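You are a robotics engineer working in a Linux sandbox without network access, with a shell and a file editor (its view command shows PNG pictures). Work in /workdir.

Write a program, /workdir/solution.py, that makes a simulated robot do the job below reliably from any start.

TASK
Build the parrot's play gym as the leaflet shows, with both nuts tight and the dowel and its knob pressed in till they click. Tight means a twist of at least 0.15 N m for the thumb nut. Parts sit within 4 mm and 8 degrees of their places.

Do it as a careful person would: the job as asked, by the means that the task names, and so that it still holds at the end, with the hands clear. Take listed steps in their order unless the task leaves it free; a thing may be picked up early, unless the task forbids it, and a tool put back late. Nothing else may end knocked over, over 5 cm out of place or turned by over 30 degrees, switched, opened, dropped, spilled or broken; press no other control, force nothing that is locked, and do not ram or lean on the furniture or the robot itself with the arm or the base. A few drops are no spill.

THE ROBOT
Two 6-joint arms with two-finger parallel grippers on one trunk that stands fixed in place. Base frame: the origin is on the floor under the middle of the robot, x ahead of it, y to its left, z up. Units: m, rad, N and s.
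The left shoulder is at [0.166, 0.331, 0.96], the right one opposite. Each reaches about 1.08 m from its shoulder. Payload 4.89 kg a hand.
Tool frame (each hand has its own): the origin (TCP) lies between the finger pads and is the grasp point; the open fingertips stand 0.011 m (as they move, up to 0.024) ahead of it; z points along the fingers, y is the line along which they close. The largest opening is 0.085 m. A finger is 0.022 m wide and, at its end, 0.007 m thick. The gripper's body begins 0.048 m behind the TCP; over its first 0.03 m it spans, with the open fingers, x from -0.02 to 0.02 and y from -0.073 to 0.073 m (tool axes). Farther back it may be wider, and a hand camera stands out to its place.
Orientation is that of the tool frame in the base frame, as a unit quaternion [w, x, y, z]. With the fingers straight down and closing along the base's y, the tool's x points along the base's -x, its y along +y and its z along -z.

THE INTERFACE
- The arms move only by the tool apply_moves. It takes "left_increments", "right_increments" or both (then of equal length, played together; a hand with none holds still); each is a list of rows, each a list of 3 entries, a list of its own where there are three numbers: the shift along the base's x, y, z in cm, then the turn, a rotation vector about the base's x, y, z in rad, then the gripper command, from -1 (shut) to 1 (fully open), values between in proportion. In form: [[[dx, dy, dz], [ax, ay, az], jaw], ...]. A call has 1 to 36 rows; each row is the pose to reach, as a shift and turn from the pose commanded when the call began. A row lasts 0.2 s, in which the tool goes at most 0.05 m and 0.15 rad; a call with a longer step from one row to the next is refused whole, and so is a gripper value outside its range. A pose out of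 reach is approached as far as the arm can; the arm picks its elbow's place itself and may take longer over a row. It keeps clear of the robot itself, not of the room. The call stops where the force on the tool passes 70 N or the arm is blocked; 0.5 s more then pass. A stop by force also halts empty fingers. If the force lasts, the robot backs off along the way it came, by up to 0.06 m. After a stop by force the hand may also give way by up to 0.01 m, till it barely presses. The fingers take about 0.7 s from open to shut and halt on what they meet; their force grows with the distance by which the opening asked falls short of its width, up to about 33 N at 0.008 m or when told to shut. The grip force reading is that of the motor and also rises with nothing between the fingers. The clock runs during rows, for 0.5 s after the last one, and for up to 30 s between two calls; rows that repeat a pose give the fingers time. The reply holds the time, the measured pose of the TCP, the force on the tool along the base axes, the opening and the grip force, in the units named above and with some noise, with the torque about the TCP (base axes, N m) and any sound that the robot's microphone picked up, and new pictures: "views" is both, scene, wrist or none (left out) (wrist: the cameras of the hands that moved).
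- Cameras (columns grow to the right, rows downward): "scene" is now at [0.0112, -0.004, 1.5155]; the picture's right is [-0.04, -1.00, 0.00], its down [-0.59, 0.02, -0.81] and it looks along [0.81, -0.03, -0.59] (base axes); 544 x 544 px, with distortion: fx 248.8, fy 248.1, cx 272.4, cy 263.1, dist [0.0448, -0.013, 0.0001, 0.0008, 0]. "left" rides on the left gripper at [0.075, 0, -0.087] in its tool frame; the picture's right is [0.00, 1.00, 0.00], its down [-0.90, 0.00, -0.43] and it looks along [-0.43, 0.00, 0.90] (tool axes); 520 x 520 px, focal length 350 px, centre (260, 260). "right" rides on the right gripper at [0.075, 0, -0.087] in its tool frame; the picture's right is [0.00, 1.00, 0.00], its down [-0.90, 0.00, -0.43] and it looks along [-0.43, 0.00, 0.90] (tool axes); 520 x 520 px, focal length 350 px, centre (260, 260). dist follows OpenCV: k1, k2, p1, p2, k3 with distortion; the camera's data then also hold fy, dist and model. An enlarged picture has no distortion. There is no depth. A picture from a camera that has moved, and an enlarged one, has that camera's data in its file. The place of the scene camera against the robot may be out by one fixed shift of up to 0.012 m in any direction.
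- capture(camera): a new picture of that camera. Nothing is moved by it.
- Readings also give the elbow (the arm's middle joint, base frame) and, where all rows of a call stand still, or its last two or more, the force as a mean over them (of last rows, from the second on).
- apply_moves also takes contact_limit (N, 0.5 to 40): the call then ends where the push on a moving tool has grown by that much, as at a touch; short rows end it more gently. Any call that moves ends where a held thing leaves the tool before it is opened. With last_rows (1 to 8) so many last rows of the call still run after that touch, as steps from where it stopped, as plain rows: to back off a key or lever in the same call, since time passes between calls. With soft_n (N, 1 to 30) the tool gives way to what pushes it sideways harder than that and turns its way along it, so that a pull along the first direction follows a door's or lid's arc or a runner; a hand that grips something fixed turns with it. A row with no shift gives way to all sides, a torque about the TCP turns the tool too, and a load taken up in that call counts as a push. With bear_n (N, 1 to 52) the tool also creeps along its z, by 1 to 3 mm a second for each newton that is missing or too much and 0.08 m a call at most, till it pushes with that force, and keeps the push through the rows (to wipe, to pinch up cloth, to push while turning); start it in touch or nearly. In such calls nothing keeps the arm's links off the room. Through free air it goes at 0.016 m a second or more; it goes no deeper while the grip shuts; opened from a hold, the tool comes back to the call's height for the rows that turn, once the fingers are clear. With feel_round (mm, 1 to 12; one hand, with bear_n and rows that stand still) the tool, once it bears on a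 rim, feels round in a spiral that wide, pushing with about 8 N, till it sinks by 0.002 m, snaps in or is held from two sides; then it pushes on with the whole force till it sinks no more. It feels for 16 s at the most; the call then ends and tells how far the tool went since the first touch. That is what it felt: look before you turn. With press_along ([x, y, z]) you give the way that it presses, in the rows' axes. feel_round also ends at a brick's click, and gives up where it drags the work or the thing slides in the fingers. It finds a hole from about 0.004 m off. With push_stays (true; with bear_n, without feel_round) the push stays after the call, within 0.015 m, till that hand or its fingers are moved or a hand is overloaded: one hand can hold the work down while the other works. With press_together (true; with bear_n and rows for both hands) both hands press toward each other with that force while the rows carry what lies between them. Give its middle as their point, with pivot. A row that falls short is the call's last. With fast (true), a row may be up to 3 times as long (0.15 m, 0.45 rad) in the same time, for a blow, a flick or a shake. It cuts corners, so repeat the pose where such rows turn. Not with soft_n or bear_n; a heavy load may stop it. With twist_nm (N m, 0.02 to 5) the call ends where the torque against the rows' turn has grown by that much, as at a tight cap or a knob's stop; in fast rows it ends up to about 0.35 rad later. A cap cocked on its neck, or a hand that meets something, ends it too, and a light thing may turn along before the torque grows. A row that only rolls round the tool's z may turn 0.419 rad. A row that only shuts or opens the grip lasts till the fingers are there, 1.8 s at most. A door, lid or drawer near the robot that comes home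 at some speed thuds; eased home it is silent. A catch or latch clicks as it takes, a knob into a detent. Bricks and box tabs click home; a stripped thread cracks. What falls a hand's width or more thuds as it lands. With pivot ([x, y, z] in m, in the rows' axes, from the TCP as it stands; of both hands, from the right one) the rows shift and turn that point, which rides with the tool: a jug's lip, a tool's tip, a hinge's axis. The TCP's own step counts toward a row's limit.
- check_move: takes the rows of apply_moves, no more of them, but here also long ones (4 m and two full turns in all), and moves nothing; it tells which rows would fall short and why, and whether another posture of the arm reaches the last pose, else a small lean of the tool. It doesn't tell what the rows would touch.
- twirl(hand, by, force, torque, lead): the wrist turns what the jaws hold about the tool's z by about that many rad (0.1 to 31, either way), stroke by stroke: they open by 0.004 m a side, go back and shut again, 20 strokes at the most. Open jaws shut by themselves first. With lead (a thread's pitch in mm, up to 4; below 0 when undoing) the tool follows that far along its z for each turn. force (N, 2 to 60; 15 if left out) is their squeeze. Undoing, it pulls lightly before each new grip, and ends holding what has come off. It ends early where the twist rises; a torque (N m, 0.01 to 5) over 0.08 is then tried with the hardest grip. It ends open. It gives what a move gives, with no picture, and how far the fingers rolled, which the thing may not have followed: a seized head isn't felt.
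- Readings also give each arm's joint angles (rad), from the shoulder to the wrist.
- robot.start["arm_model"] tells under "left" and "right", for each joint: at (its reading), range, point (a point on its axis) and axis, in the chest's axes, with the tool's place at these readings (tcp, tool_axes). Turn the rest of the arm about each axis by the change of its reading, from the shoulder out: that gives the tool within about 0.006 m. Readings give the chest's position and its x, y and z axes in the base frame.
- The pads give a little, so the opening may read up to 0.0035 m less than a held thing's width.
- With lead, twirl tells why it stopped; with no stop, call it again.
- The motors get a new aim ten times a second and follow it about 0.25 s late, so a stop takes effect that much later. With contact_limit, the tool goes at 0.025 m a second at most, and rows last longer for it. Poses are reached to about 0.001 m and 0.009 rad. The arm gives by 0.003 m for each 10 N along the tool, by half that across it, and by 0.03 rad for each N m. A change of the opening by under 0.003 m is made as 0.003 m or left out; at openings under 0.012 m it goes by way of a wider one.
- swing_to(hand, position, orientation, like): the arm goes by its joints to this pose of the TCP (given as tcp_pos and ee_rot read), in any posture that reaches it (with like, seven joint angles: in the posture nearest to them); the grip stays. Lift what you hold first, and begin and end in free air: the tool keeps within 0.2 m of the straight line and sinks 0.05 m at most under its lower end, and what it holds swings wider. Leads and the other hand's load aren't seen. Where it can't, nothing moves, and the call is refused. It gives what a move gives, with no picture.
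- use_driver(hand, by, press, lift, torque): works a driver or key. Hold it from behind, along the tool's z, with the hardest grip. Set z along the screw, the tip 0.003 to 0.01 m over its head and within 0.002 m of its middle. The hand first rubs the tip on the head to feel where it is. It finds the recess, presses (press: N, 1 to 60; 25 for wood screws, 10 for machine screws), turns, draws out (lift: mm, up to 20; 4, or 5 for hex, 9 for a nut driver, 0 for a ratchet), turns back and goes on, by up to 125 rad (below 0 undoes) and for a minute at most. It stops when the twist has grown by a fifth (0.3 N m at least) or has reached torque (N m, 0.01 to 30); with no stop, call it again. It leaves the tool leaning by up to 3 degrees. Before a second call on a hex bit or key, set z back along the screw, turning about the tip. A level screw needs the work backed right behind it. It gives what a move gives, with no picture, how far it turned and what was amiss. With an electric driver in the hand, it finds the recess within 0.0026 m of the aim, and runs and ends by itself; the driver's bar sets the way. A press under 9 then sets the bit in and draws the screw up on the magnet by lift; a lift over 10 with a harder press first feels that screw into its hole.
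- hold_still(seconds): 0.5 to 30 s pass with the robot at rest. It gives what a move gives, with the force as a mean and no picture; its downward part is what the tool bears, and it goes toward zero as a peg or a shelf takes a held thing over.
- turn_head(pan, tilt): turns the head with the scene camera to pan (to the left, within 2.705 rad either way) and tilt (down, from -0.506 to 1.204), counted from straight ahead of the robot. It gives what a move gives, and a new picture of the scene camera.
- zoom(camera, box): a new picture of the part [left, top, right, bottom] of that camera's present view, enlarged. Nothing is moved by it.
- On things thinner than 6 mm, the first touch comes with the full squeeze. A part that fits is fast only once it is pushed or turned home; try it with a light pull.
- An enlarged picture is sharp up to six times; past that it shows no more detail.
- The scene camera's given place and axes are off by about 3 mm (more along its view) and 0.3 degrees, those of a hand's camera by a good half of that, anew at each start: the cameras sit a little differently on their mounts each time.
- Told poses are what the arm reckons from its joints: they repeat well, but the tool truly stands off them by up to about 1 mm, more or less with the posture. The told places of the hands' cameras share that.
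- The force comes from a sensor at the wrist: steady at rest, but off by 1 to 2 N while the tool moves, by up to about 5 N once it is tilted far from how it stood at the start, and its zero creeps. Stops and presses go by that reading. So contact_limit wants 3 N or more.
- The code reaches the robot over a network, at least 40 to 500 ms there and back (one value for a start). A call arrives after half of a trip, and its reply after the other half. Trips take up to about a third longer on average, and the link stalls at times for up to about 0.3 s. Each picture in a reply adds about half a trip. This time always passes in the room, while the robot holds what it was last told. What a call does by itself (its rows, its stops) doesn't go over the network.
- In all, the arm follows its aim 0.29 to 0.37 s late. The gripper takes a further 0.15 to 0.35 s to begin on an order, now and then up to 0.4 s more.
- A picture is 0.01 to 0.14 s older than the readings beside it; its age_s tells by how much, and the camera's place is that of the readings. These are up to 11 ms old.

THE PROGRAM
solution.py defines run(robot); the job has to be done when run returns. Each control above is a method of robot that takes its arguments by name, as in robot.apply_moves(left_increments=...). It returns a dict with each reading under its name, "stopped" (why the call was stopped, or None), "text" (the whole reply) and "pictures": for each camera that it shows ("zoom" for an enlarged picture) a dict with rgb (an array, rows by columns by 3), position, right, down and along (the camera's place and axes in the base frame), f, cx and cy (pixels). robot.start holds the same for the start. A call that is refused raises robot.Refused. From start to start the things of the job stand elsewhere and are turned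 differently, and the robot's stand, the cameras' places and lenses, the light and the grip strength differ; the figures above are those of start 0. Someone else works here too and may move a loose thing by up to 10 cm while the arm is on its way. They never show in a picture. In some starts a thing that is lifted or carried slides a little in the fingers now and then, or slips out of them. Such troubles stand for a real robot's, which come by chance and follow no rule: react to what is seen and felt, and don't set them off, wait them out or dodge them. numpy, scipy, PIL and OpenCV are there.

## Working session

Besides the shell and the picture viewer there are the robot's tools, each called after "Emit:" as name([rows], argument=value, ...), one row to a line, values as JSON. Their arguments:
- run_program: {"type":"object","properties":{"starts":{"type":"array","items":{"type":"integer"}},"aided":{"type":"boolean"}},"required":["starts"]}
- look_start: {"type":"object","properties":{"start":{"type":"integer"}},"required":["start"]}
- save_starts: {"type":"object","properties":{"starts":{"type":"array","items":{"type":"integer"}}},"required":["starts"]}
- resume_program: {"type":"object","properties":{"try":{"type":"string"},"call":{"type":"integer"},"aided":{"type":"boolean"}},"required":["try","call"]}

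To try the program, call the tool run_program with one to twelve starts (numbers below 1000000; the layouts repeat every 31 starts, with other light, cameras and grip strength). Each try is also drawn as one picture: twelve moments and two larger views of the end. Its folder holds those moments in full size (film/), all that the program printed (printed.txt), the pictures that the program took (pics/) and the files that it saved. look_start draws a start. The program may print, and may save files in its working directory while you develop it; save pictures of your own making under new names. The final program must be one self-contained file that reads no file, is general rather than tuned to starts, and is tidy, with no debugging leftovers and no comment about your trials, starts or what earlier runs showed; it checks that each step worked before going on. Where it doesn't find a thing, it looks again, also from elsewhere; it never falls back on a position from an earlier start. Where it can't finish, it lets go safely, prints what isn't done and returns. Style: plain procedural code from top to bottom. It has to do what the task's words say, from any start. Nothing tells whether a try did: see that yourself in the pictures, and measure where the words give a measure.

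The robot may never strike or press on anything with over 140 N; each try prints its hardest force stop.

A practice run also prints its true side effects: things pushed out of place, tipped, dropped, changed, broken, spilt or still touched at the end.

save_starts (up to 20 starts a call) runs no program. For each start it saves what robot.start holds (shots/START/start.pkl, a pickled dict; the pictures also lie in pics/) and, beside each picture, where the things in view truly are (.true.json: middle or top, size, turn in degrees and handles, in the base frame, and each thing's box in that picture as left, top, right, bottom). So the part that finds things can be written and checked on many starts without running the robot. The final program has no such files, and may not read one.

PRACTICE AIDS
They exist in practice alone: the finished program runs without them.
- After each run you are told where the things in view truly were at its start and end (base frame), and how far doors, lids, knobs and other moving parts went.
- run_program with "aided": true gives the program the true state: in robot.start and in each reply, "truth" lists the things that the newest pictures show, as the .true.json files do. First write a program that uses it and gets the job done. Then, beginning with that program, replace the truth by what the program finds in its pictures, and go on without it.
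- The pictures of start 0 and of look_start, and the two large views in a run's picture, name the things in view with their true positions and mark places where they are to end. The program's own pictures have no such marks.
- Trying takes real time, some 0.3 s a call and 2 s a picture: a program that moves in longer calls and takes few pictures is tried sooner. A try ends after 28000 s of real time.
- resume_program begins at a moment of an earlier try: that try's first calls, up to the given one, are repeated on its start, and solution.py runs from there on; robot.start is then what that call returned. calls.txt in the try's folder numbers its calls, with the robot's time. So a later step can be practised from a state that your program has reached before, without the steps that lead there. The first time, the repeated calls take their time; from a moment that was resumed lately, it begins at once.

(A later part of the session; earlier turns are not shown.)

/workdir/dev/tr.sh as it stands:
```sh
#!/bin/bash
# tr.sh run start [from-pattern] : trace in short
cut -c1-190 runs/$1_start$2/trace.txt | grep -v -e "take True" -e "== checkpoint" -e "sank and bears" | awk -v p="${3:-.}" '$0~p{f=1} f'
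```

Emit:
run_program(starts=[4,9,15], aided=true)

```text
start 4: the program ran to its end; ended at 2587 s after 913 calls; force stops 1, the hardest at 70 N; side effects: gym chew3 on the floor; picture: runs/020_start4/film.png
truly, at the start (base frame, m): play gym base middle [0.861, 0.086, 0.752], turned -81.0 degrees; perch post middle [0.861, 0.464, 0.841], turned -100.0 degrees; perch post middle [0.935, 0.451, 0.841], turned -100.0 degrees; long perch middle [0.692, 0.164, 0.749], turned -89.0 degrees; ladder side middle [0.886, 0.403, 0.814], turned -100.0 degrees; ladder side middle [0.877, 0.349, 0.814], turned -100.0 degrees; red rung middle [0.645, 0.376, 0.749], turned -96.0 degrees; yellow rung middle [0.745, 0.383, 0.749], turned -81.0 degrees; green rung middle [0.719, 0.491, 0.749], turned 6.0 degrees; blue rung middle [0.744, 0.581, 0.749], turned 165.0 degrees; blue chew block middle [0.846, -0.129, 0.749], turned 1.0 degrees; orange chew wheel middle [0.648, -0.305, 0.748], turned 78.0 degrees; purple chew block middle [0.764, -0.402, 0.749], turned -16.0 degrees; yellow chew wheel middle [0.662, -0.123, 0.748], turned -123.0 degrees; red chew block middle [1.089, -0.324, 0.749], turned -42.0 degrees; feed cup middle [1.063, -0.133, 0.758], turned 20.0 degrees
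truly, at the end (base frame, m): play gym base middle [0.615, -0.113, 0.751], turned -114.0 degrees; perch post middle [0.622, -0.264, 0.844], turned -114.0 degrees; perch post middle [0.73, -0.016, 0.844], turned -115.0 degrees; long perch middle [0.675, -0.139, 0.924], turned -113.0 degrees; ladder side middle [0.633, -0.003, 0.815], turned -114.0 degrees; ladder side middle [0.606, -0.064, 0.815], turned -114.0 degrees; red rung middle [0.576, -0.016, 0.795], turned 66.0 degrees; yellow rung middle [0.605, -0.028, 0.822], turned -114.0 degrees; green rung middle [0.633, -0.041, 0.848], turned -114.0 degrees; blue rung middle [0.663, -0.051, 0.875], turned 66.0 degrees; blue chew block middle [0.563, -0.132, 0.779], turned 61.0 degrees; orange chew wheel middle [0.637, -0.336, 0.748], turned 94.0 degrees; purple chew block middle [0.764, -0.402, 0.749], turned -16.0 degrees; yellow chew wheel middle [0.623, -0.192, 0.018], turned -52.0 degrees; red chew block middle [1.089, -0.324, 0.749], turned -42.0 degrees; feed cup middle [1.063, -0.133, 0.758], turned 20.0 degrees
the perch has slipped out of the fingers
the perch does not go in
the blue block does not go in
the blue block does not go in
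the blue block does not go in
the dowel has slipped out of the fingers
the right arm was stopped: stopped in row 14 (right hand): the force on the tool passed its limit at 70 N (the readings are from after the stop); the commanded pose is now the measured one
Not built in: right post, left post, perch, right nut, left ladder side, dowel, orange wheel, purple hexagon, yellow wheel, red block, green knob, back cup, front cup

start 9: the program ran to its end; ended at 3178 s after 1186 calls; force stops 0; side effects: none; picture: runs/020_start9/film.png
truly, at the start (base frame, m): play gym base middle [0.904, 0.083, 0.752], turned -89.0 degrees; perch post middle [0.869, 0.503, 0.841], turned -92.0 degrees; perch post middle [0.944, 0.5, 0.841], turned -92.0 degrees; long perch middle [0.717, 0.104, 0.749], turned -91.0 degrees; ladder side middle [0.901, 0.446, 0.814], turned -92.0 degrees; ladder side middle [0.899, 0.392, 0.814], turned -92.0 degrees; red rung middle [0.7, 0.321, 0.749], turned -11.0 degrees; yellow rung middle [0.674, 0.439, 0.749], turned 150.0 degrees; green rung middle [0.763, 0.413, 0.749], turned -80.0 degrees; blue rung middle [0.71, 0.596, 0.749], turned 125.0 degrees; blue chew block middle [0.637, 0.103, 0.749], turned 164.0 degrees; orange chew wheel middle [0.805, -0.237, 0.748], turned 91.0 degrees; purple chew block middle [0.762, -0.313, 0.749], turned -133.0 degrees; yellow chew wheel middle [0.979, -0.162, 0.748], turned -151.0 degrees; red chew block middle [0.658, -0.024, 0.749], turned -141.0 degrees; feed cup middle [1.074, -0.173, 0.758], turned -14.0 degrees
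truly, at the end (base frame, m): play gym base middle [0.903, 0.083, 0.752], turned -89.0 degrees; perch post middle [0.973, -0.051, 0.844], turned -91.0 degrees; perch post middle [0.969, 0.219, 0.844], turned -90.0 degrees; long perch middle [0.972, 0.085, 0.924], turned -89.0 degrees; ladder side middle [0.874, 0.19, 0.817], turned -89.0 degrees; ladder side middle [0.875, 0.124, 0.817], turned -89.0 degrees; red rung middle [0.827, 0.157, 0.798], turned -89.0 degrees; yellow rung middle [0.859, 0.158, 0.824], turned 90.0 degrees; green rung middle [0.891, 0.159, 0.85], turned 90.0 degrees; blue rung middle [0.923, 0.159, 0.876], turned 91.0 degrees; blue chew block middle [0.865, 0.045, 0.78], turned -179.0 degrees; purple chew block middle [0.866, 0.045, 0.814], turned -89.0 degrees; yellow chew wheel middle [0.866, 0.045, 0.831], turned -158.0 degrees; red chew block middle [0.866, 0.044, 0.848], turned -89.0 degrees; feed cup middle [1.074, -0.173, 0.758], turned -14.0 degrees; feed cup middle [0.901, -0.229, 0.758], turned 171.0 degrees
the orange wheel is not where it was
the dowel is not at home in its seat
the dowel is not fast
the dowel is nowhere to be seen
the dowel is nowhere to be seen
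the dowel is nowhere to be seen
the dowel is nowhere to be seen
the dowel is nowhere to be seen
the dowel is nowhere to be seen
gave up dowel
Not built in: dowel, green knob, back cup, front cup

start 15: the program ran to its end; ended at 1281 s after 513 calls; force stops 0; side effects: gym rung2 is still touched; picture: runs/020_start15/film.png
truly, at the start (base frame, m): play gym base middle [0.855, 0.05, 0.752], turned -90.0 degrees; perch post middle [0.844, 0.428, 0.841], turned -97.0 degrees; perch post middle [0.919, 0.419, 0.841], turned -97.0 degrees; long perch middle [0.71, -0.008, 0.749], turned -91.0 degrees; ladder side middle [0.872, 0.368, 0.814], turned -97.0 degrees; ladder side middle [0.866, 0.315, 0.814], turned -97.0 degrees; red rung middle [0.658, 0.043, 0.749], turned -76.0 degrees; yellow rung middle [0.721, 0.277, 0.749], turned -55.0 degrees; green rung middle [1.013, 0.112, 0.749], turned 89.0 degrees; blue rung middle [0.893, 0.522, 0.749], turned -20.0 degrees; blue chew block middle [0.74, -0.354, 0.749], turned 172.0 degrees; orange chew wheel middle [0.654, -0.353, 0.748], turned -102.0 degrees; purple chew block middle [0.895, -0.312, 0.749], turned 87.0 degrees; yellow chew wheel middle [0.698, -0.214, 0.748], turned 8.0 degrees; red chew block middle [0.717, -0.421, 0.749], turned 141.0 degrees; feed cup middle [1.035, -0.274, 0.758], turned -37.0 degrees
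truly, at the end (base frame, m): play gym base middle [0.854, 0.05, 0.752], turned -90.0 degrees; perch post middle [0.921, -0.086, 0.844], turned -90.0 degrees; perch post middle [0.923, 0.184, 0.844], turned -91.0 degrees; long perch middle [0.923, 0.05, 0.924], turned -90.0 degrees; ladder side middle [0.828, 0.158, 0.817], turned -90.0 degrees; ladder side middle [0.828, 0.092, 0.817], turned -90.0 degrees; red rung middle [0.779, 0.125, 0.798], turned -90.0 degrees; yellow rung middle [0.811, 0.126, 0.824], turned -90.0 degrees; green rung middle [1.018, 0.283, 0.77], turned 76.0 degrees; blue chew block middle [0.74, -0.354, 0.749], turned 172.0 degrees; orange chew wheel middle [0.654, -0.353, 0.748], turned -102.0 degrees; purple chew block middle [0.895, -0.312, 0.749], turned 87.0 degrees; yellow chew wheel middle [0.698, -0.214, 0.748], turned 8.0 degrees; red chew block middle [0.717, -0.421, 0.749], turned 141.0 degrees; feed cup middle [1.035, -0.274, 0.758], turned -37.0 degrees; feed cup middle [0.95, -0.232, 0.758], turned 124.0 degrees
the left arm finds no clear way
the left arm finds no clear way
the left arm finds no clear way
Not built in: green rung, blue rung, dowel, blue block, orange wheel, purple hexagon, yellow wheel, red block, green knob, back cup, front cup
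```

```bash
cd /workdir; dev/tr.sh 020 4 "plan perch" | head -60; echo ......; dev/tr.sh 020 4 "plan dowel" | cut -c1-170 | head -150
```

```text
[72 177s] plan perch left c2.8 t21 a-71 undr s0.513 -> t21 a-63 undr s0.776  grip [-3.  1. 31.] (0s)
[74 183s]  sight perch True d(0.5 0.3 0.0 | 0.0 0.0 -0.1) ERR(1.1 0.6 0.2 t0)
[78 191s]   STOP stopped in row 6 (left hand): the held thing left the tool; the commanded pose is now the measured one
[78 191s] MISHAP in play the perch has slipped out of the fingers
[84 203s]  confirm scene ['(695 164 749 y1 l0)', '(692 164 752 y1 l90)'] -> (695 164 749 y1 l0) 1.00 flat ['1.00', '0.61']
[84 203s]  locate perch True (695 164 749 y1 l0) None ERR(1.1 0.1 0.2 t0)
[84 203s]  stock 
[84 203s] plan perch left c2.8 t21 a-70 undr s0.514 -> t21 a-63 undr s0.776  grip [-3.  1. 31.] (0s)
[86 214s]  sight perch True d(0.1 -6.0 0.0 | 0.0 0.0 -0.0) ERR(1.2 -5.9 0.2 t0)
[92 226s]  in hand 0.79 0.79 0.74 d(0.4 0.2 -1.5 | 0.0 -0.0 -0.1) ERR(1.4 -5.3 -1.5 t1)
[94 229s]  in hand 0.83 0.77 d(-0.0 0.4 0.0 | -0.0 -0.0 -0.0) ERR(1.4 -5.0 -1.3 t1)
[95 232s]  lower short 24.6 dF [-0.4 -0.6  1.4] stopped
[96 234s]  bear 10 {} d(0.0 0.0 -0.1 | 0.0 0.0 0.0) F[-0.1  0.1 10.2] T[-0.02  0.12 -0.04] o18.0 short 24.5
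[97 251s]   text: the left tool went since the first touch: [0.0004, 0.0011, 0.0001]
[97 251s]  bear 12 {'feel_round': 4} d(0.4 1.0 0.2 | -0.2 0.1 -0.0) F[ 0.1 -0.5  6.5] T[-0.01  0.12 -0.04] o18.0 short 24.7
[100 255s] MISHAP in insert the perch does not go in
[104 260s]  stock 
[104 260s] plan SHIFT perch left c3.1 t21 a27 undr s0.646 -> t21 a27 undr s0.646 STAGE(790.1 86.4 765.2 y98.5 l0.0) grip [-3.  0. 32.] (0s)
[106 266s]  in hand 0.90 0.79 d(-0.5 -0.2 -0.0 | -0.0 0.1 0.0) ERR(4.9 0.8 -2.1 t0)
[108 268s]  in hand 0.80 0.75 0.76 d(-0.1 -0.4 -0.0 | -0.0 -0.0 0.1) ERR(4.0 0.7 -2.0 t0)
[109 272s]  lower short -1.8 dF [ 0.3 -0.1  1.2] stopped
[111 275s] plan perch left c2.0 t12 a43 undr s0.627 -> t12 a-47 undr s0.768  grip [-1. 61. 16.] (0s)
[113 276s]  sight perch True d(-3.7 -1.1 0.0 | 0.0 0.0 0.3) ERR(0.4 -0.7 0.2 t0)
[119 290s]  in hand 0.86 0.78 d(-0.5 -0.1 -0.1 | -0.0 -0.0 0.0) ERR(-0.3 0.5 0.1 t0)
[121 293s]  in hand 0.88 0.82 d(-0.0 -0.1 -0.0 | -0.0 -0.0 -0.0) ERR(-0.1 0.2 0.1 t0)
[122 299s]  lower short 0.2 dF [0.2 0.  0.3] stopped
[125 302s]  inspect perch True 0.91 (rival 0.83) d(0.5 0.5 0.3 | -0.1 -0.0 0.1) ERR(-0.7 -1.2 0.2 t0)
[129 307s]  stock 
[129 307s] plan left nut left c2.5 t10 a-29 undr s0.619 -> t10 a9 undr s0.753  grip [-2.  0. 30.] (3s)
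[131 315s]  sight left nut True d(0.4 -0.8 0.0 | 0.0 0.0 0.0) true?
[137 327s]  in hand 0.76 0.74 0.67 d(0.4 0.4 0.0 | -0.0 0.0 0.0) true?
[137 327s]  base True d(-0.7 -0.5 0.0 | 0.0 0.0 0.0) ERR(-0.2 0.3 0.7 t0)
[139 330s]  in hand 0.88 0.82 d(0.1 0.1 -0.0 | -0.0 0.0 -0.0) true?
[140 334s]  lower short 6.2 dF [0.  0.5 0.9] stopped
[191 528s]   twist drop 0.31
[191 528s]  tight True after 51 calls F[ 0.1 -0.3 -0.3] T[ 0.02  0.03 -0.02] o36.0 short 0.0
[194 531s]  inspect left nut True 0.84 (rival 0.33) d(0.1 -0.1 0.2 | -0.1 0.0 -0.0) true?
[198 536s]  stock 
[198 536s] plan right nut right c4.6 t30 a2 undr s0.477 -> t30 a54 undr s0.773  grip [-6. -6. 29.] (0s)
[200 541s]  sight right nut True d(0.2 0.0 0.0 | 0.0 0.0 0.0) true?
[206 553s]  in hand 0.84 0.34 d(0.6 0.3 0.0 | -0.0 0.0 -0.0) true?
[208 556s]  in hand 0.84 0.48 d(0.1 0.0 0.0 | 0.0 -0.0 -0.0) true?
[209 559s]  lower short 5.8 dF [ 0.1 -0.2  1.3] stopped
[308 843s]   twist drop 0.20
[313 852s]   twist drop 0.29
[313 852s]  tight True after 104 calls F[0.5 0.3 2. ] T[-0.22  0.19  0.07] o34.8 short 0.0
[316 854s]  base True d(0.6 -0.7 0.0 | 0.0 0.0 -0.4) ERR(-1.0 0.5 0.7 t0)
[316 854s]  inspect right nut True 0.82 (rival 0.48) d(0.0 0.1 0.4 | -0.1 0.1 -0.0) true?
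[320 860s]  stock left post:0.85/3.2 perch:0.94/2.5
[320 860s] plan left ladder side left c1.0 t10 a-10 undr s0.690 -> t10 a8 undr s0.659  grip [ 7.  0. 82.] (3s)
[322 868s]  sight left ladder side True d(-0.4 0.1 0.0 | 0.0 0.0 -0.0) ERR(0.8 -0.4 0.2 t0)
[328 882s]  in hand 0.85 0.70 d(0.4 0.4 0.0 | -0.0 0.0 -0.0) ERR(0.8 0.3 -0.2 t0)
[328 882s]  base True d(1.0 -1.1 0.0 | 0.0 0.0 -0.0) ERR(0.0 -0.6 0.7 t0)
[330 884s]  in hand 0.92 0.74 d(-0.0 0.3 0.0 | 0.0 0.0 -0.0) ERR(1.1 -0.3 -0.6 t0)
[331 888s]  lower short 8.8 dF [0.4 0.2 0.3] stopped
[332 890s]  bear 10 {} d(0.4 -0.5 -9.9 | 0.1 -0.2 0.1) F[-3.6  0.3  9. ] T[ 0.16 -0.11  0.12] o12.0 short -1.1
[337 896s]  inspect left ladder side True 0.89 (rival 0.78) d(-0.1 -0.3 -0.9 | -0.1 0.1 -0.2) ERR(-0.1 0.5 1.2 t0)
[341 901s]  stock 
[341 901s] plan right ladder side left c1.1 t0 a0 undr s0.773 -> t0 a0 undr s0.771  grip [ 48.   0. 108.] (0s)
[343 907s]  sight right ladder side True d(0.0 0.0 0.0 | 0.0 0.0 0.1) ERR(0.5 0.4 0.2 t0)
......
[431 1079s] plan dowel left c2.4 t30 a-10 undr s0.587 -> t30 a8 undr s0.649  grip [-10.   0.  39.] (2s)
[433 1088s]  sight dowel True d(0.7 -0.3 0.0 | 0.0 0.0 0.0) true?
[439 1102s]  in hand 0.61 0.41 0.67 d(-3.8 -1.2 4.4 | -0.2 -2.6 -0.0) true?
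[441 1105s]  in hand 0.82 0.74 0.62 d(-0.0 -0.0 -0.0 | 0.0 0.0 0.0) true?
[441 1105s]  base True d(1.4 0.8 0.0 | 0.0 0.0 -0.6) ERR(1.0 0.2 0.7 t0)
[443 1108s]  in hand 0.80 0.74 0.62 d(0.0 0.0 0.0 | 0.0 0.0 0.0) true?
[443 1108s]  base True d(0.6 -0.1 0.0 | 0.0 0.0 0.5) ERR(1.6 0.1 0.7 t0)
[444 1111s]  lower short 18.6 dF [ 0.4 -0.3  1. ] stopped
[445 1113s]  bear 10 {} d(-0.2 -0.1 0.0 | 0.1 -0.2 0.1) F[-1.2 -0.3 11. ] T[0.27 0.22 0.14] o10.0 short 18.6
[446 1119s]   text: the left tool went since the first touch: [-0.0038, -0.001, -0.01]
[446 1119s]  bear 12 {'feel_round': 4} d(-3.8 -1.1 -10.1 | -0.5 0.2 -0.0) F[ 0.1 -0.7  1.7] T[0.09 0.15 0.08] o10.0 short 8.5
[447 1121s]  bear 16 {} d(-0.3 -0.2 -0.7 | -0.0 -0.4 0.1) F[-1.7  0.6 15.8] T[0.22 0.21 0.1 ] o10.0 short 7.8
[448 1123s]  bear 6 {} d(0.1 0.0 0.0 | 0.0 0.1 -0.1) F[ 0.1 -0.6  5.6] T[0.17 0.08 0.09] o10.0 short 7.8
[457 1149s]  bear 25 {} d(1.3 0.4 -0.9 | 0.4 -1.2 0.0) F[-0.1  1.  23.9] T[-0.17 -0.17 -0.03] o0.0 
[458 1151s]  bear 40 {} d(-1.1 0.2 -3.2 | 0.1 -0.6 0.0) F[-4.1 -2.9 39.8] T[-0.12 -0.22 -0.02] o0.0 
[459 1153s]   text: heard: snap
[459 1153s]  bear 52 {} d(0.3 0.8 -0.8 | 0.3 -0.7 -0.1) F[-5.  -1.3 51.4] T[ 0.06 -0.29  0.03] o0.0 
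[460 1156s]  bear 6 {} d(-0.1 -1.0 1.0 | -0.8 2.3 0.1) F[-0.4 -0.3  6.3] T[-0.11  0.1   0.08] o0.0 
[464 1160s]  base True d(-1.9 -0.4 0.0 | 0.0 0.0 -0.1) ERR(-0.3 -0.3 0.7 t0)
[464 1160s]  inspect dowel True 0.76 (rival 0.77) d(0.3 -0.4 0.3 | 0.2 0.1 0.1) true?
[468 1165s]  stock dowel:0.48/1.7
[468 1165s] plan blue block right c2.7 t30 a0 undr s0.624 -> t30 a98 undr s0.745  grip [ 0. -3. 29.] (0s)
[470 1172s]  sight blue block True d(0.8 0.4 0.0 | 0.0 0.0 0.3) ERR(0.9 0.5 0.2 t0)
[476 1185s]  in hand 0.95 0.89 d(0.2 -0.1 -0.0 | -0.0 -0.0 0.0) ERR(-0.1 0.6 0.2 t0)
[476 1185s]  base True d(-0.7 -0.3 0.0 | 0.0 0.0 0.2) ERR(-1.0 -0.5 0.7 t0)
[478 1188s]  in hand 0.95 0.89 d(0.0 -0.0 -0.0 | -0.0 -0.0 -0.0) ERR(0.3 0.6 -0.4 t0)
[478 1188s]  base True d(0.5 -0.8 0.0 | 0.0 0.0 0.1) ERR(-0.5 -1.3 0.7 t0)
[480 1193s]  bear 8 {} d(0.1 0.0 -0.1 | 0.2 -0.2 0.0) F[0.1 0.3 7.9] T[-0.25  0.04  0.04] o32.0 short 112.0
[484 1201s]  bear 8 {} d(0.1 0.1 -0.1 | 0.2 -0.2 0.0) F[0.4 1.7 7.7] T[-0.41  0.07  0.1 ] o32.0 short 111.9
[488 1208s]  bear 8 {} d(0.1 -0.1 0.0 | 0.2 -0.2 0.0) F[-0.4  1.1  8.6] T[-0.33 -0.04  0.03] o32.0 short 111.8
[492 1215s]  bear 8 {} d(0.4 0.0 0.0 | 0.3 0.2 0.0) F[-0.1  1.5  7.9] T[-0.42  0.    0.03] o32.0 short 112.2
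[497 1224s]  bear 8 {} d(0.2 0.0 0.0 | 0.2 -0.2 0.0) F[-0.3  1.2  7.3] T[-0.36 -0.01  0.06] o32.0 short 112.2
[501 1231s]  bear 8 {} d(0.4 0.2 0.0 | 0.3 -0.2 0.0) F[-0.9  1.1  8.5] T[-0.31 -0.02  0.04] o32.0 short 111.9
[505 1239s]  bear 8 {} d(0.1 0.1 -0.1 | 0.3 -0.1 0.1) F[-1.   1.1  8.1] T[-0.27 -0.01  0.02] o32.0 short 111.9
[508 1243s]  threaded False calls 30 F[1.  0.4 1.6] T[-0.26  0.13  0.08] o32.0 short 117.7 of 112.5
[509 1244s] MISHAP in insert the blue block does not go in
[513 1249s]  stock 
[515 1255s]  in hand 0.95 0.89 d(-0.0 0.1 -0.0 | -0.0 -0.0 -0.0) ERR(-0.0 0.6 0.1 t0)
[517 1258s]  in hand 0.95 0.89 d(-0.0 -0.0 -0.0 | -0.0 -0.0 -0.0) ERR(-0.1 0.5 0.2 t0)
[517 1258s]  mate dowel d(0.5 0.1 0.0 | -0.0 0.0 0.0) lean 0.03
[519 1263s]  bear 8 {} d(0.1 0.0 -0.1 | 0.3 -0.2 0.0) F[-0.3  1.3  9.1] T[-0.32  0.06  0.04] o32.0 short 112.0
[523 1270s]  bear 8 {} d(0.0 0.0 0.0 | 0.1 -0.1 0.1) F[-0.9  2.   7.7] T[-0.46 -0.09 -0.01] o32.0 short 111.8
[527 1278s]  bear 8 {} d(1.0 -0.1 0.0 | 0.0 -0.2 -0.0) F[-0.1  1.7  8.3] T[-0.38  0.06  0.07] o32.0 short 111.9
[531 1285s]  bear 8 {} d(0.1 -0.1 0.0 | 0.1 -0.1 0.1) F[-0.8  0.1  7.7] T[-0.28 -0.02 -0.01] o32.0 short 112.0
[535 1293s]  bear 8 {} d(0.1 0.0 -0.1 | 0.2 -0.0 0.1) F[-1.   1.5  6.8] T[-0.36 -0.05 -0.02] o32.0 short 111.9
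[540 1302s]  bear 8 {} d(0.0 0.0 -0.1 | 0.1 -0.1 0.1) F[0.1 1.5 7.4] T[-0.39  0.07  0.07] o32.0 short 111.9
[545 1310s]  bear 8 {} d(0.0 0.0 0.0 | 0.1 -0.1 -0.0) F[-0.3  1.9  7.4] T[-0.43  0.03  0.05] o32.0 short 112.0
[548 1314s]  threaded False calls 31 F[0.  1.2 1.4] T[-0.33  0.    0.01] o32.0 short 118.0 of 112.5
[549 1315s] MISHAP in insert the blue block does not go in
[553 1320s]  stock dowel:0.51/0.8
[553 1320s] plan SHIFT blue block right c0.7 t30 a30 undr s0.567 -> t30 a30 undr s0.567 STAGE(675.0 75.0 740.2 y30.0 l0.0) grip [-3. -0. 29.] (0s)
[555 1326s]  in hand 0.31 0.48 0.78 d(1.9 1.1 -3.9 | 3.2 -5.4 -0.1) ERR(0.1 0.1 -0.3 t7)
[557 1329s]  in hand 0.95 0.89 d(0.0 0.1 -0.0 | 0.0 0.0 -0.0) ERR(0.7 0.2 -0.0 t0)
[558 1332s]  lower short -0.1 dF [0.3 0.3 1.3] stopped
[560 1335s] plan blue block right c2.6 t30 a30 undr s0.568 -> t30 a98 undr s0.745  grip [ 0. -3. 29.] (1s)
[562 1337s]  sight blue block True d(-0.0 -0.1 0.0 | 0.0 0.0 -0.2) ERR(-0.0 -0.1 0.2 t0)
[568 1350s]  in hand 0.93 0.88 d(-0.5 0.6 0.0 | -0.0 -0.0 -0.0) ERR(-0.1 1.1 0.3 t0)
[570 1353s]  in hand 0.95 0.89 d(-0.1 -0.0 0.0 | -0.0 -0.0 0.0) ERR(0.5 1.2 -0.1 t0)
[570 1353s]  mate dowel d(0.4 0.0 0.0 | -0.0 0.1 -0.0) lean 0.15
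[572 1358s]  bear 8 {} d(0.1 0.8 -0.1 | 0.2 -0.1 -0.0) F[-0.3  1.6  7.5] T[-0.41  0.02  0.05] o32.0 short 111.5
[576 1366s]  bear 8 {} d(0.0 0.0 -0.1 | 0.2 -0.0 0.1) F[0.1 1.2 7.6] T[-0.32  0.09  0.08] o32.0 short 111.5
[581 1374s]  bear 8 {} d(-0.1 -0.1 0.0 | 0.2 -0.1 -0.4) F[0.6 2.  8.3] T[-0.46  0.08  0.08] o32.0 short 111.4
[586 1383s]  bear 8 {} d(0.0 0.0 -0.1 | 0.1 -0.2 0.0) F[0.2 1.5 7.4] T[-0.44  0.07  0.07] o32.0 short 111.4
[591 1392s]  bear 8 {} d(0.3 0.1 -0.1 | 0.3 -0.1 0.1) F[-0.4  1.9  8.5] T[-0.41  0.06  0.08] o32.0 short 111.6
[595 1399s]  bear 8 {} d(0.1 0.0 0.0 | 0.3 -0.1 -0.0) F[-0.4  1.8  7.8] T[-0.45  0.02  0.03] o32.0 short 111.5
[599 1406s]  bear 8 {} d(0.1 0.0 0.0 | 0.2 0.0 -0.1) F[-0.3  1.3  8.5] T[-0.41  0.03  0.02] o32.0 short 111.7
[601 1409s]  threaded False calls 31 F[0.4 0.7 1.1] T[-0.26  0.05  0.03] o32.0 short 117.1 of 112.5
[602 1410s] MISHAP in insert the blue block does not go in
[606 1415s]  stock dowel:0.50/3.0
[608 1421s]  in hand 0.63 0.72 0.78 d(-0.2 0.9 -1.9 | 2.4 0.3 -0.1) ERR(0.3 1.3 -0.0 t3)
[608 1421s]  mate dowel d(0.1 0.0 0.0 | -0.1 0.6 -0.0) lean 0.73
[610 1424s]  in hand 0.95 0.89 d(-0.0 -0.0 0.0 | -0.0 0.0 -0.0) ERR(0.2 1.3 0.0 t1)
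[610 1424s]  mate dowel d(-0.2 -0.0 0.0 | -0.1 0.6 0.0) lean 1.39
[611 1428s]  threaded True calls 1 F[0.  2.1 2.1] T[-0.51 -0.03  0.04] o32.0 short 102.0 of 112.5
[612 1436s]  lower short 0.9 dF [-0.3 -0.6 -0.7] stopped
[615 1440s]  inspect blue block True 0.99 (rival 0.53) d(0.6 0.1 -0.6 | 0.3 1.0 0.6) ERR(-0.5 0.1 0.7 t2)
[621 1454s]  base True d(0.9 -0.3 0.0 | 0.0 0.0 -0.2) ERR(0.6 0.1 0.7 t0)
[621 1454s]  inspect dowel False 0.31 (rival 0.33) d(-0.1 -0.2 -0.1 | -0.3 0.2 -0.0) 
[624 1464s]  confirm scene ['(895 44 774 y-177 l93)'] -> (898 45 774 y-177 l93) 0.42 flat ['0.42']
[626 1473s]  confirm scene ['(831 40 817 y19 l0)', '(829 41 832 y-5 l0)', '(812 40 832 y7 l0)'] -> (826 41 817 y46 l5) 0.79 flat ['0.53', '0.51', '0.07']
[626 1473s]  locate dowel True (826 41 817 y46 l5) None true?
[626 1473s]  stock dowel:0.31/2.5 dowel:0.26/4.0 dowel:0.33/6.7 dowel:0.24/9.5 dowel:0.26/12.3 dowel:0.31/15.2 dowel:0.28/18.3
[626 1473s] plan dowel right c11.8 t65 a16 undr s0.622 -> t23 a-120 over s0.733 STAGE(649.0 -45.0 751.5 y-120.0 l93.0) grip [-21.   0.  55.] (15s)
[629 1502s]  sight dowel True d(-1.7 -1.5 0.0 | 0.0 0.0 5.0) true?
[634 1512s]   STOP stopped in row 7 (right hand): the held thing left the tool; the commanded pose is now the measured one
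[634 1512s] MISHAP in play the dowel has slipped out of the fingers
[640 1517s]  locate board base (900.0 18.7 740.2 y-87.7 l0.0) ERR(66.0 -57.3 0.7 t0)
[642 1526s]  base True d(-3.8 -0.2 0.0 | 0.0 0.0 -0.0) ERR(62.2 -57.4 0.7 t0)
[642 1526s]  inspect right post False 0.14 (rival 0.13) d(-0.0 0.6 15.0 | 0.4 0.0 0.0) 
[645 1542s]  confirm scene ['(910 118 751 y-85 l90)', '(887 110 776 y-80 l90)'] -> (864 124 788 y169 l92) 0.36 flat ['0.33', '0.21']
[648 1558s]  confirm scene ['(1077 -70 751 y176 l90)'] -> (1077 -70 751 y176 l90) 0.07 flat ['0.07']
[651 1571s]  confirm scene ['(922 220 836 y-2 l0)', '(920 218 836 y-26 l0)'] -> (908 216 853 y0 l8) 0.51 flat ['0.28', '0.33']
[656 1590s]  confirm right ['(908 -54 861 y91 l0)'] -> (908 -56 861 y90 l0) 0.79 flat ['0.79']
[656 1590s]  locate right post True (908 -56 861 y90 l0) None ERR(-0.4 0.4 17.2 t0)
[658 1596s]  base False d(0.0 0.0 0.0 | 0.0 0.0 0.0) ERR(62.2 -57.4 0.7 t0)
[658 1596s]  inspect left post False 0.02 (rival 0.05) d(0.3 -0.2 -0.0 | 0.0 0.1 -0.1) 
[661 1613s]  confirm scene ['(910 118 751 y-85 l90)'] -> (910 118 751 y-85 l90) 0.31 flat ['0.31']
[664 1624s]  confirm scene ['(922 220 836 y-2 l0)', '(920 218 836 y-26 l0)'] -> (880 208 873 y-8 l8) 0.35 flat ['0.28', '0.28']
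[666 1629s]  confirm scene ['(860 227 751 y2 l90)'] -> (860 227 751 y2 l90) 0.30 flat ['0.30']
[671 1648s]  confirm right ['(924 -40 861 y72 l0)'] -> (922 -38 882 y89 l12) 0.37 flat ['0.30']
[673 1652s]  confirm right ['(858 -30 776 y171 l90)'] -> (861 -43 798 y-167 l71) 0.33 flat ['0.22']
[676 1666s]  confirm right ['(938 195 836 y67 l0)'] -> (938 195 836 y67 l0) 0.13 flat ['0.13']
[681 1684s]  confirm right ['(1017 -18 861 y-1 l0)'] -> (1018 -16 861 y3 l0) 0.11 flat ['0.11']
[685 1698s]  confirm right ['(819 -68 776 y7 l90)'] -> (819 -68 776 y7 l90) 0.10 flat ['0.10']
[690 1719s]  confirm left ['(825 168 751 y-89 l90)', '(799 189 751 y-90 l90)'] -> (824 165 751 y-88 l90) 0.45 flat ['0.45', '0.31']
[692 1727s]  confirm left ['(836 120 861 y-9 l0)'] -> (836 120 861 y-7 l0) 0.28 flat ['0.28']
[695 1739s]   text: heard: thud
[696 1739s]  confirm left ['(953 386 772 y-109 l90)'] -> (950 382 756 y-16 l90) 0.46 flat ['0.27']
[700 1753s]  confirm left ['(868 66 776 y-109 l90)'] -> (868 66 776 y-109 l90) 0.33 flat ['0.33']
[710 1790s]  confirm left ['(822 407 772 y-109 l90)'] -> (822 407 772 y-109 l90) 0.23 flat ['0.23']
[714 1805s]  confirm left ['(986 472 857 y69 l0)'] -> (986 472 857 y69 l0) 0.09 flat ['0.09']
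[716 1811s]  confirm left ['(903 497 772 y165 l90)'] -> (918 493 753 y-121 l89) 0.54 flat ['0.27']
[720 1823s]  confirm left ['(779 239 836 y40 l0)'] -> (779 240 836 y21 l0) 0.41 flat ['0.41']
[722 1826s]  confirm left ['(743 222 751 y-109 l90)'] -> (738 204 753 y161 l90) 0.48 flat ['0.27']
[727 1844s]  confirm right ['(779 -7 776 y-19 l90)'] -> (779 -7 776 y-19 l90) 0.15 flat ['0.15']
[729 1848s]  confirm right ['(812 -28 861 y67 l0)'] -> (811 -28 861 y71 l0) 0.11 flat ['0.11']
[734 1865s]  confirm left ['(932 497 772 y-19 l90)'] -> (927 491 753 y71 l90) 0.53 flat ['0.10']
[737 1877s]  locate left post False None None 
[739 1886s]  base False d(0.0 0.0 0.0 | 0.0 0.0 0.0) ERR(84.2 -132.4 0.7 t0)
[739 1886s]  inspect perch False 0.00 (rival 0.00) d(0.1 -0.1 -0.2 | 0.0 -0.1 -0.4) 
[741 1894s]  confirm scene ['(892 -71 777 y92 l90)', '(893 -71 774 y93 l0)'] -> (892 -71 777 y92 l90) 0.07 flat ['0.07', '0.07']
[744 1911s]  confirm scene ['(843 71 777 y3 l90)'] -> (843 71 777 y3 l90) 0.33 flat ['0.33']
[746 1922s]  confirm scene ['(768 78 774 y174 l0)'] -> (731 102 820 y160 l27) 0.29 flat ['0.26']
[752 1950s]  confirm right ['(938 253 774 y164 l0)', '(936 241 777 y165 l90)'] -> (922 195 776 y30 l98) 0.36 flat ['0.30', '0.32']
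[756 1964s]  confirm left ['(764 117 774 y32 l0)'] -> (763 117 774 y32 l0) 0.22 flat ['0.22']
[766 2000s]  confirm left ['(938 330 773 y161 l90)'] -> (939 330 773 y162 l90) 0.37 flat ['0.37']
[770 2017s]  confirm left ['(939 239 752 y160 l90)'] -> (940 243 752 y160 l90) 0.32 flat ['0.32']
[772 2025s]  confirm left ['(802 250 752 y159 l90)', '(800 251 749 y159 l0)'] -> (801 253 749 y158 l0) 0.47 flat ['0.41', '0.47']
[779 2050s]  confirm right ['(804 -10 774 y68 l0)'] -> (815 -11 767 y68 l14) 0.24 flat ['0.16']
[782 2066s]  confirm right ['(724 141 777 y158 l90)'] -> (735 183 774 y48 l92) 0.41 flat ['0.29']
[790 2101s]  confirm left ['(819 410 773 y161 l90)', '(819 407 770 y161 l0)'] -> (820 409 773 y161 l90) 0.37 flat ['0.37', '0.29']
[796 2131s]  confirm left ['(776 189 749 y156 l0)', '(778 185 752 y159 l90)'] -> (775 187 749 y155 l0) 0.32 flat ['0.32', '0.26']
[802 2160s]  locate perch False None None 
[805 2170s]  base False d(0.0 0.0 0.0 | 0.0 0.0 0.0) ERR(76.2 -130.4 0.7 t0)
[805 2170s]  inspect right nut False 0.00 (rival 0.00) d(-0.0 -0.0 -0.0 | 0.0 -0.0 -0.0) 
[805 2170s]  confirm scene ['(1214 -65 754 y-93 l90)', '(1221 -71 749 y-0 l0)', '(1228 -72 749 y1 l180)'] -> None 0.00 flat ['0.74', '0.69', '0.56']
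[808 2188s]  confirm scene ['(1162 417 754 y109 l90)'] -> (1116 396 787 y-174 l92) 0.23 flat ['0.07']
[814 2216s]  confirm right ['(822 35 779 y-151 l90)', '(813 40 774 y-0 l0)'] -> (822 35 779 y-152 l90) 0.07 flat ['0.07', '0.07']
[830 2274s]   text: heard: thud
[853 2351s]  confirm left ['(1050 740 749 y0 l0)', '(1051 741 749 y0 l180)'] -> (1047 738 749 y-0 l0) 0.07 flat ['0.07', '0.07']
[853 2351s]  locate right nut False None None 
[855 2357s]  base False d(0.0 0.0 0.0 | 0.0 0.0 0.0) ERR(272.2 156.6 1.7 t1)
[855 2357s]  inspect left ladder side False 0.00 (rival 0.00) d(0.0 0.0 0.0 | 0.0 0.0 0.0) 
[857 2377s]  confirm scene ['(798 173 746 y-178 l90)', '(787 174 746 y92 l90)'] -> (798 173 746 y-178 l90) 0.07 flat ['0.07', '0.07']
[860 2390s]  confirm scene ['(782 -19 771 y2 l90)', '(790 -19 771 y-178 l90)'] -> (745 -34 806 y-146 l67) 0.15 flat ['0.13', '0.12']
[862 2401s]  confirm scene ['(874 -59 805 y176 l0)'] -> (825 -53 861 y174 l2) 0.18 flat ['0.07']
[867 2420s]  confirm right ['(890 340 767 y-19 l90)', '(907 348 767 y-111 l90)'] -> (890 340 767 y-19 l90) 0.19 flat ['0.19', '0.16']
[877 2463s]  confirm left ['(914 434 767 y-19 l90)', '(938 426 767 y161 l90)'] -> (914 438 758 y-19 l90) 0.34 flat ['0.26', '0.23']
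[879 2469s]  confirm left ['(965 402 826 y-110 l0)'] -> (965 403 826 y-110 l0) 0.14 flat ['0.14']
[887 2496s]  confirm left ['(937 317 826 y-109 l0)'] -> (936 316 826 y-109 l0) 0.19 flat ['0.19']
```

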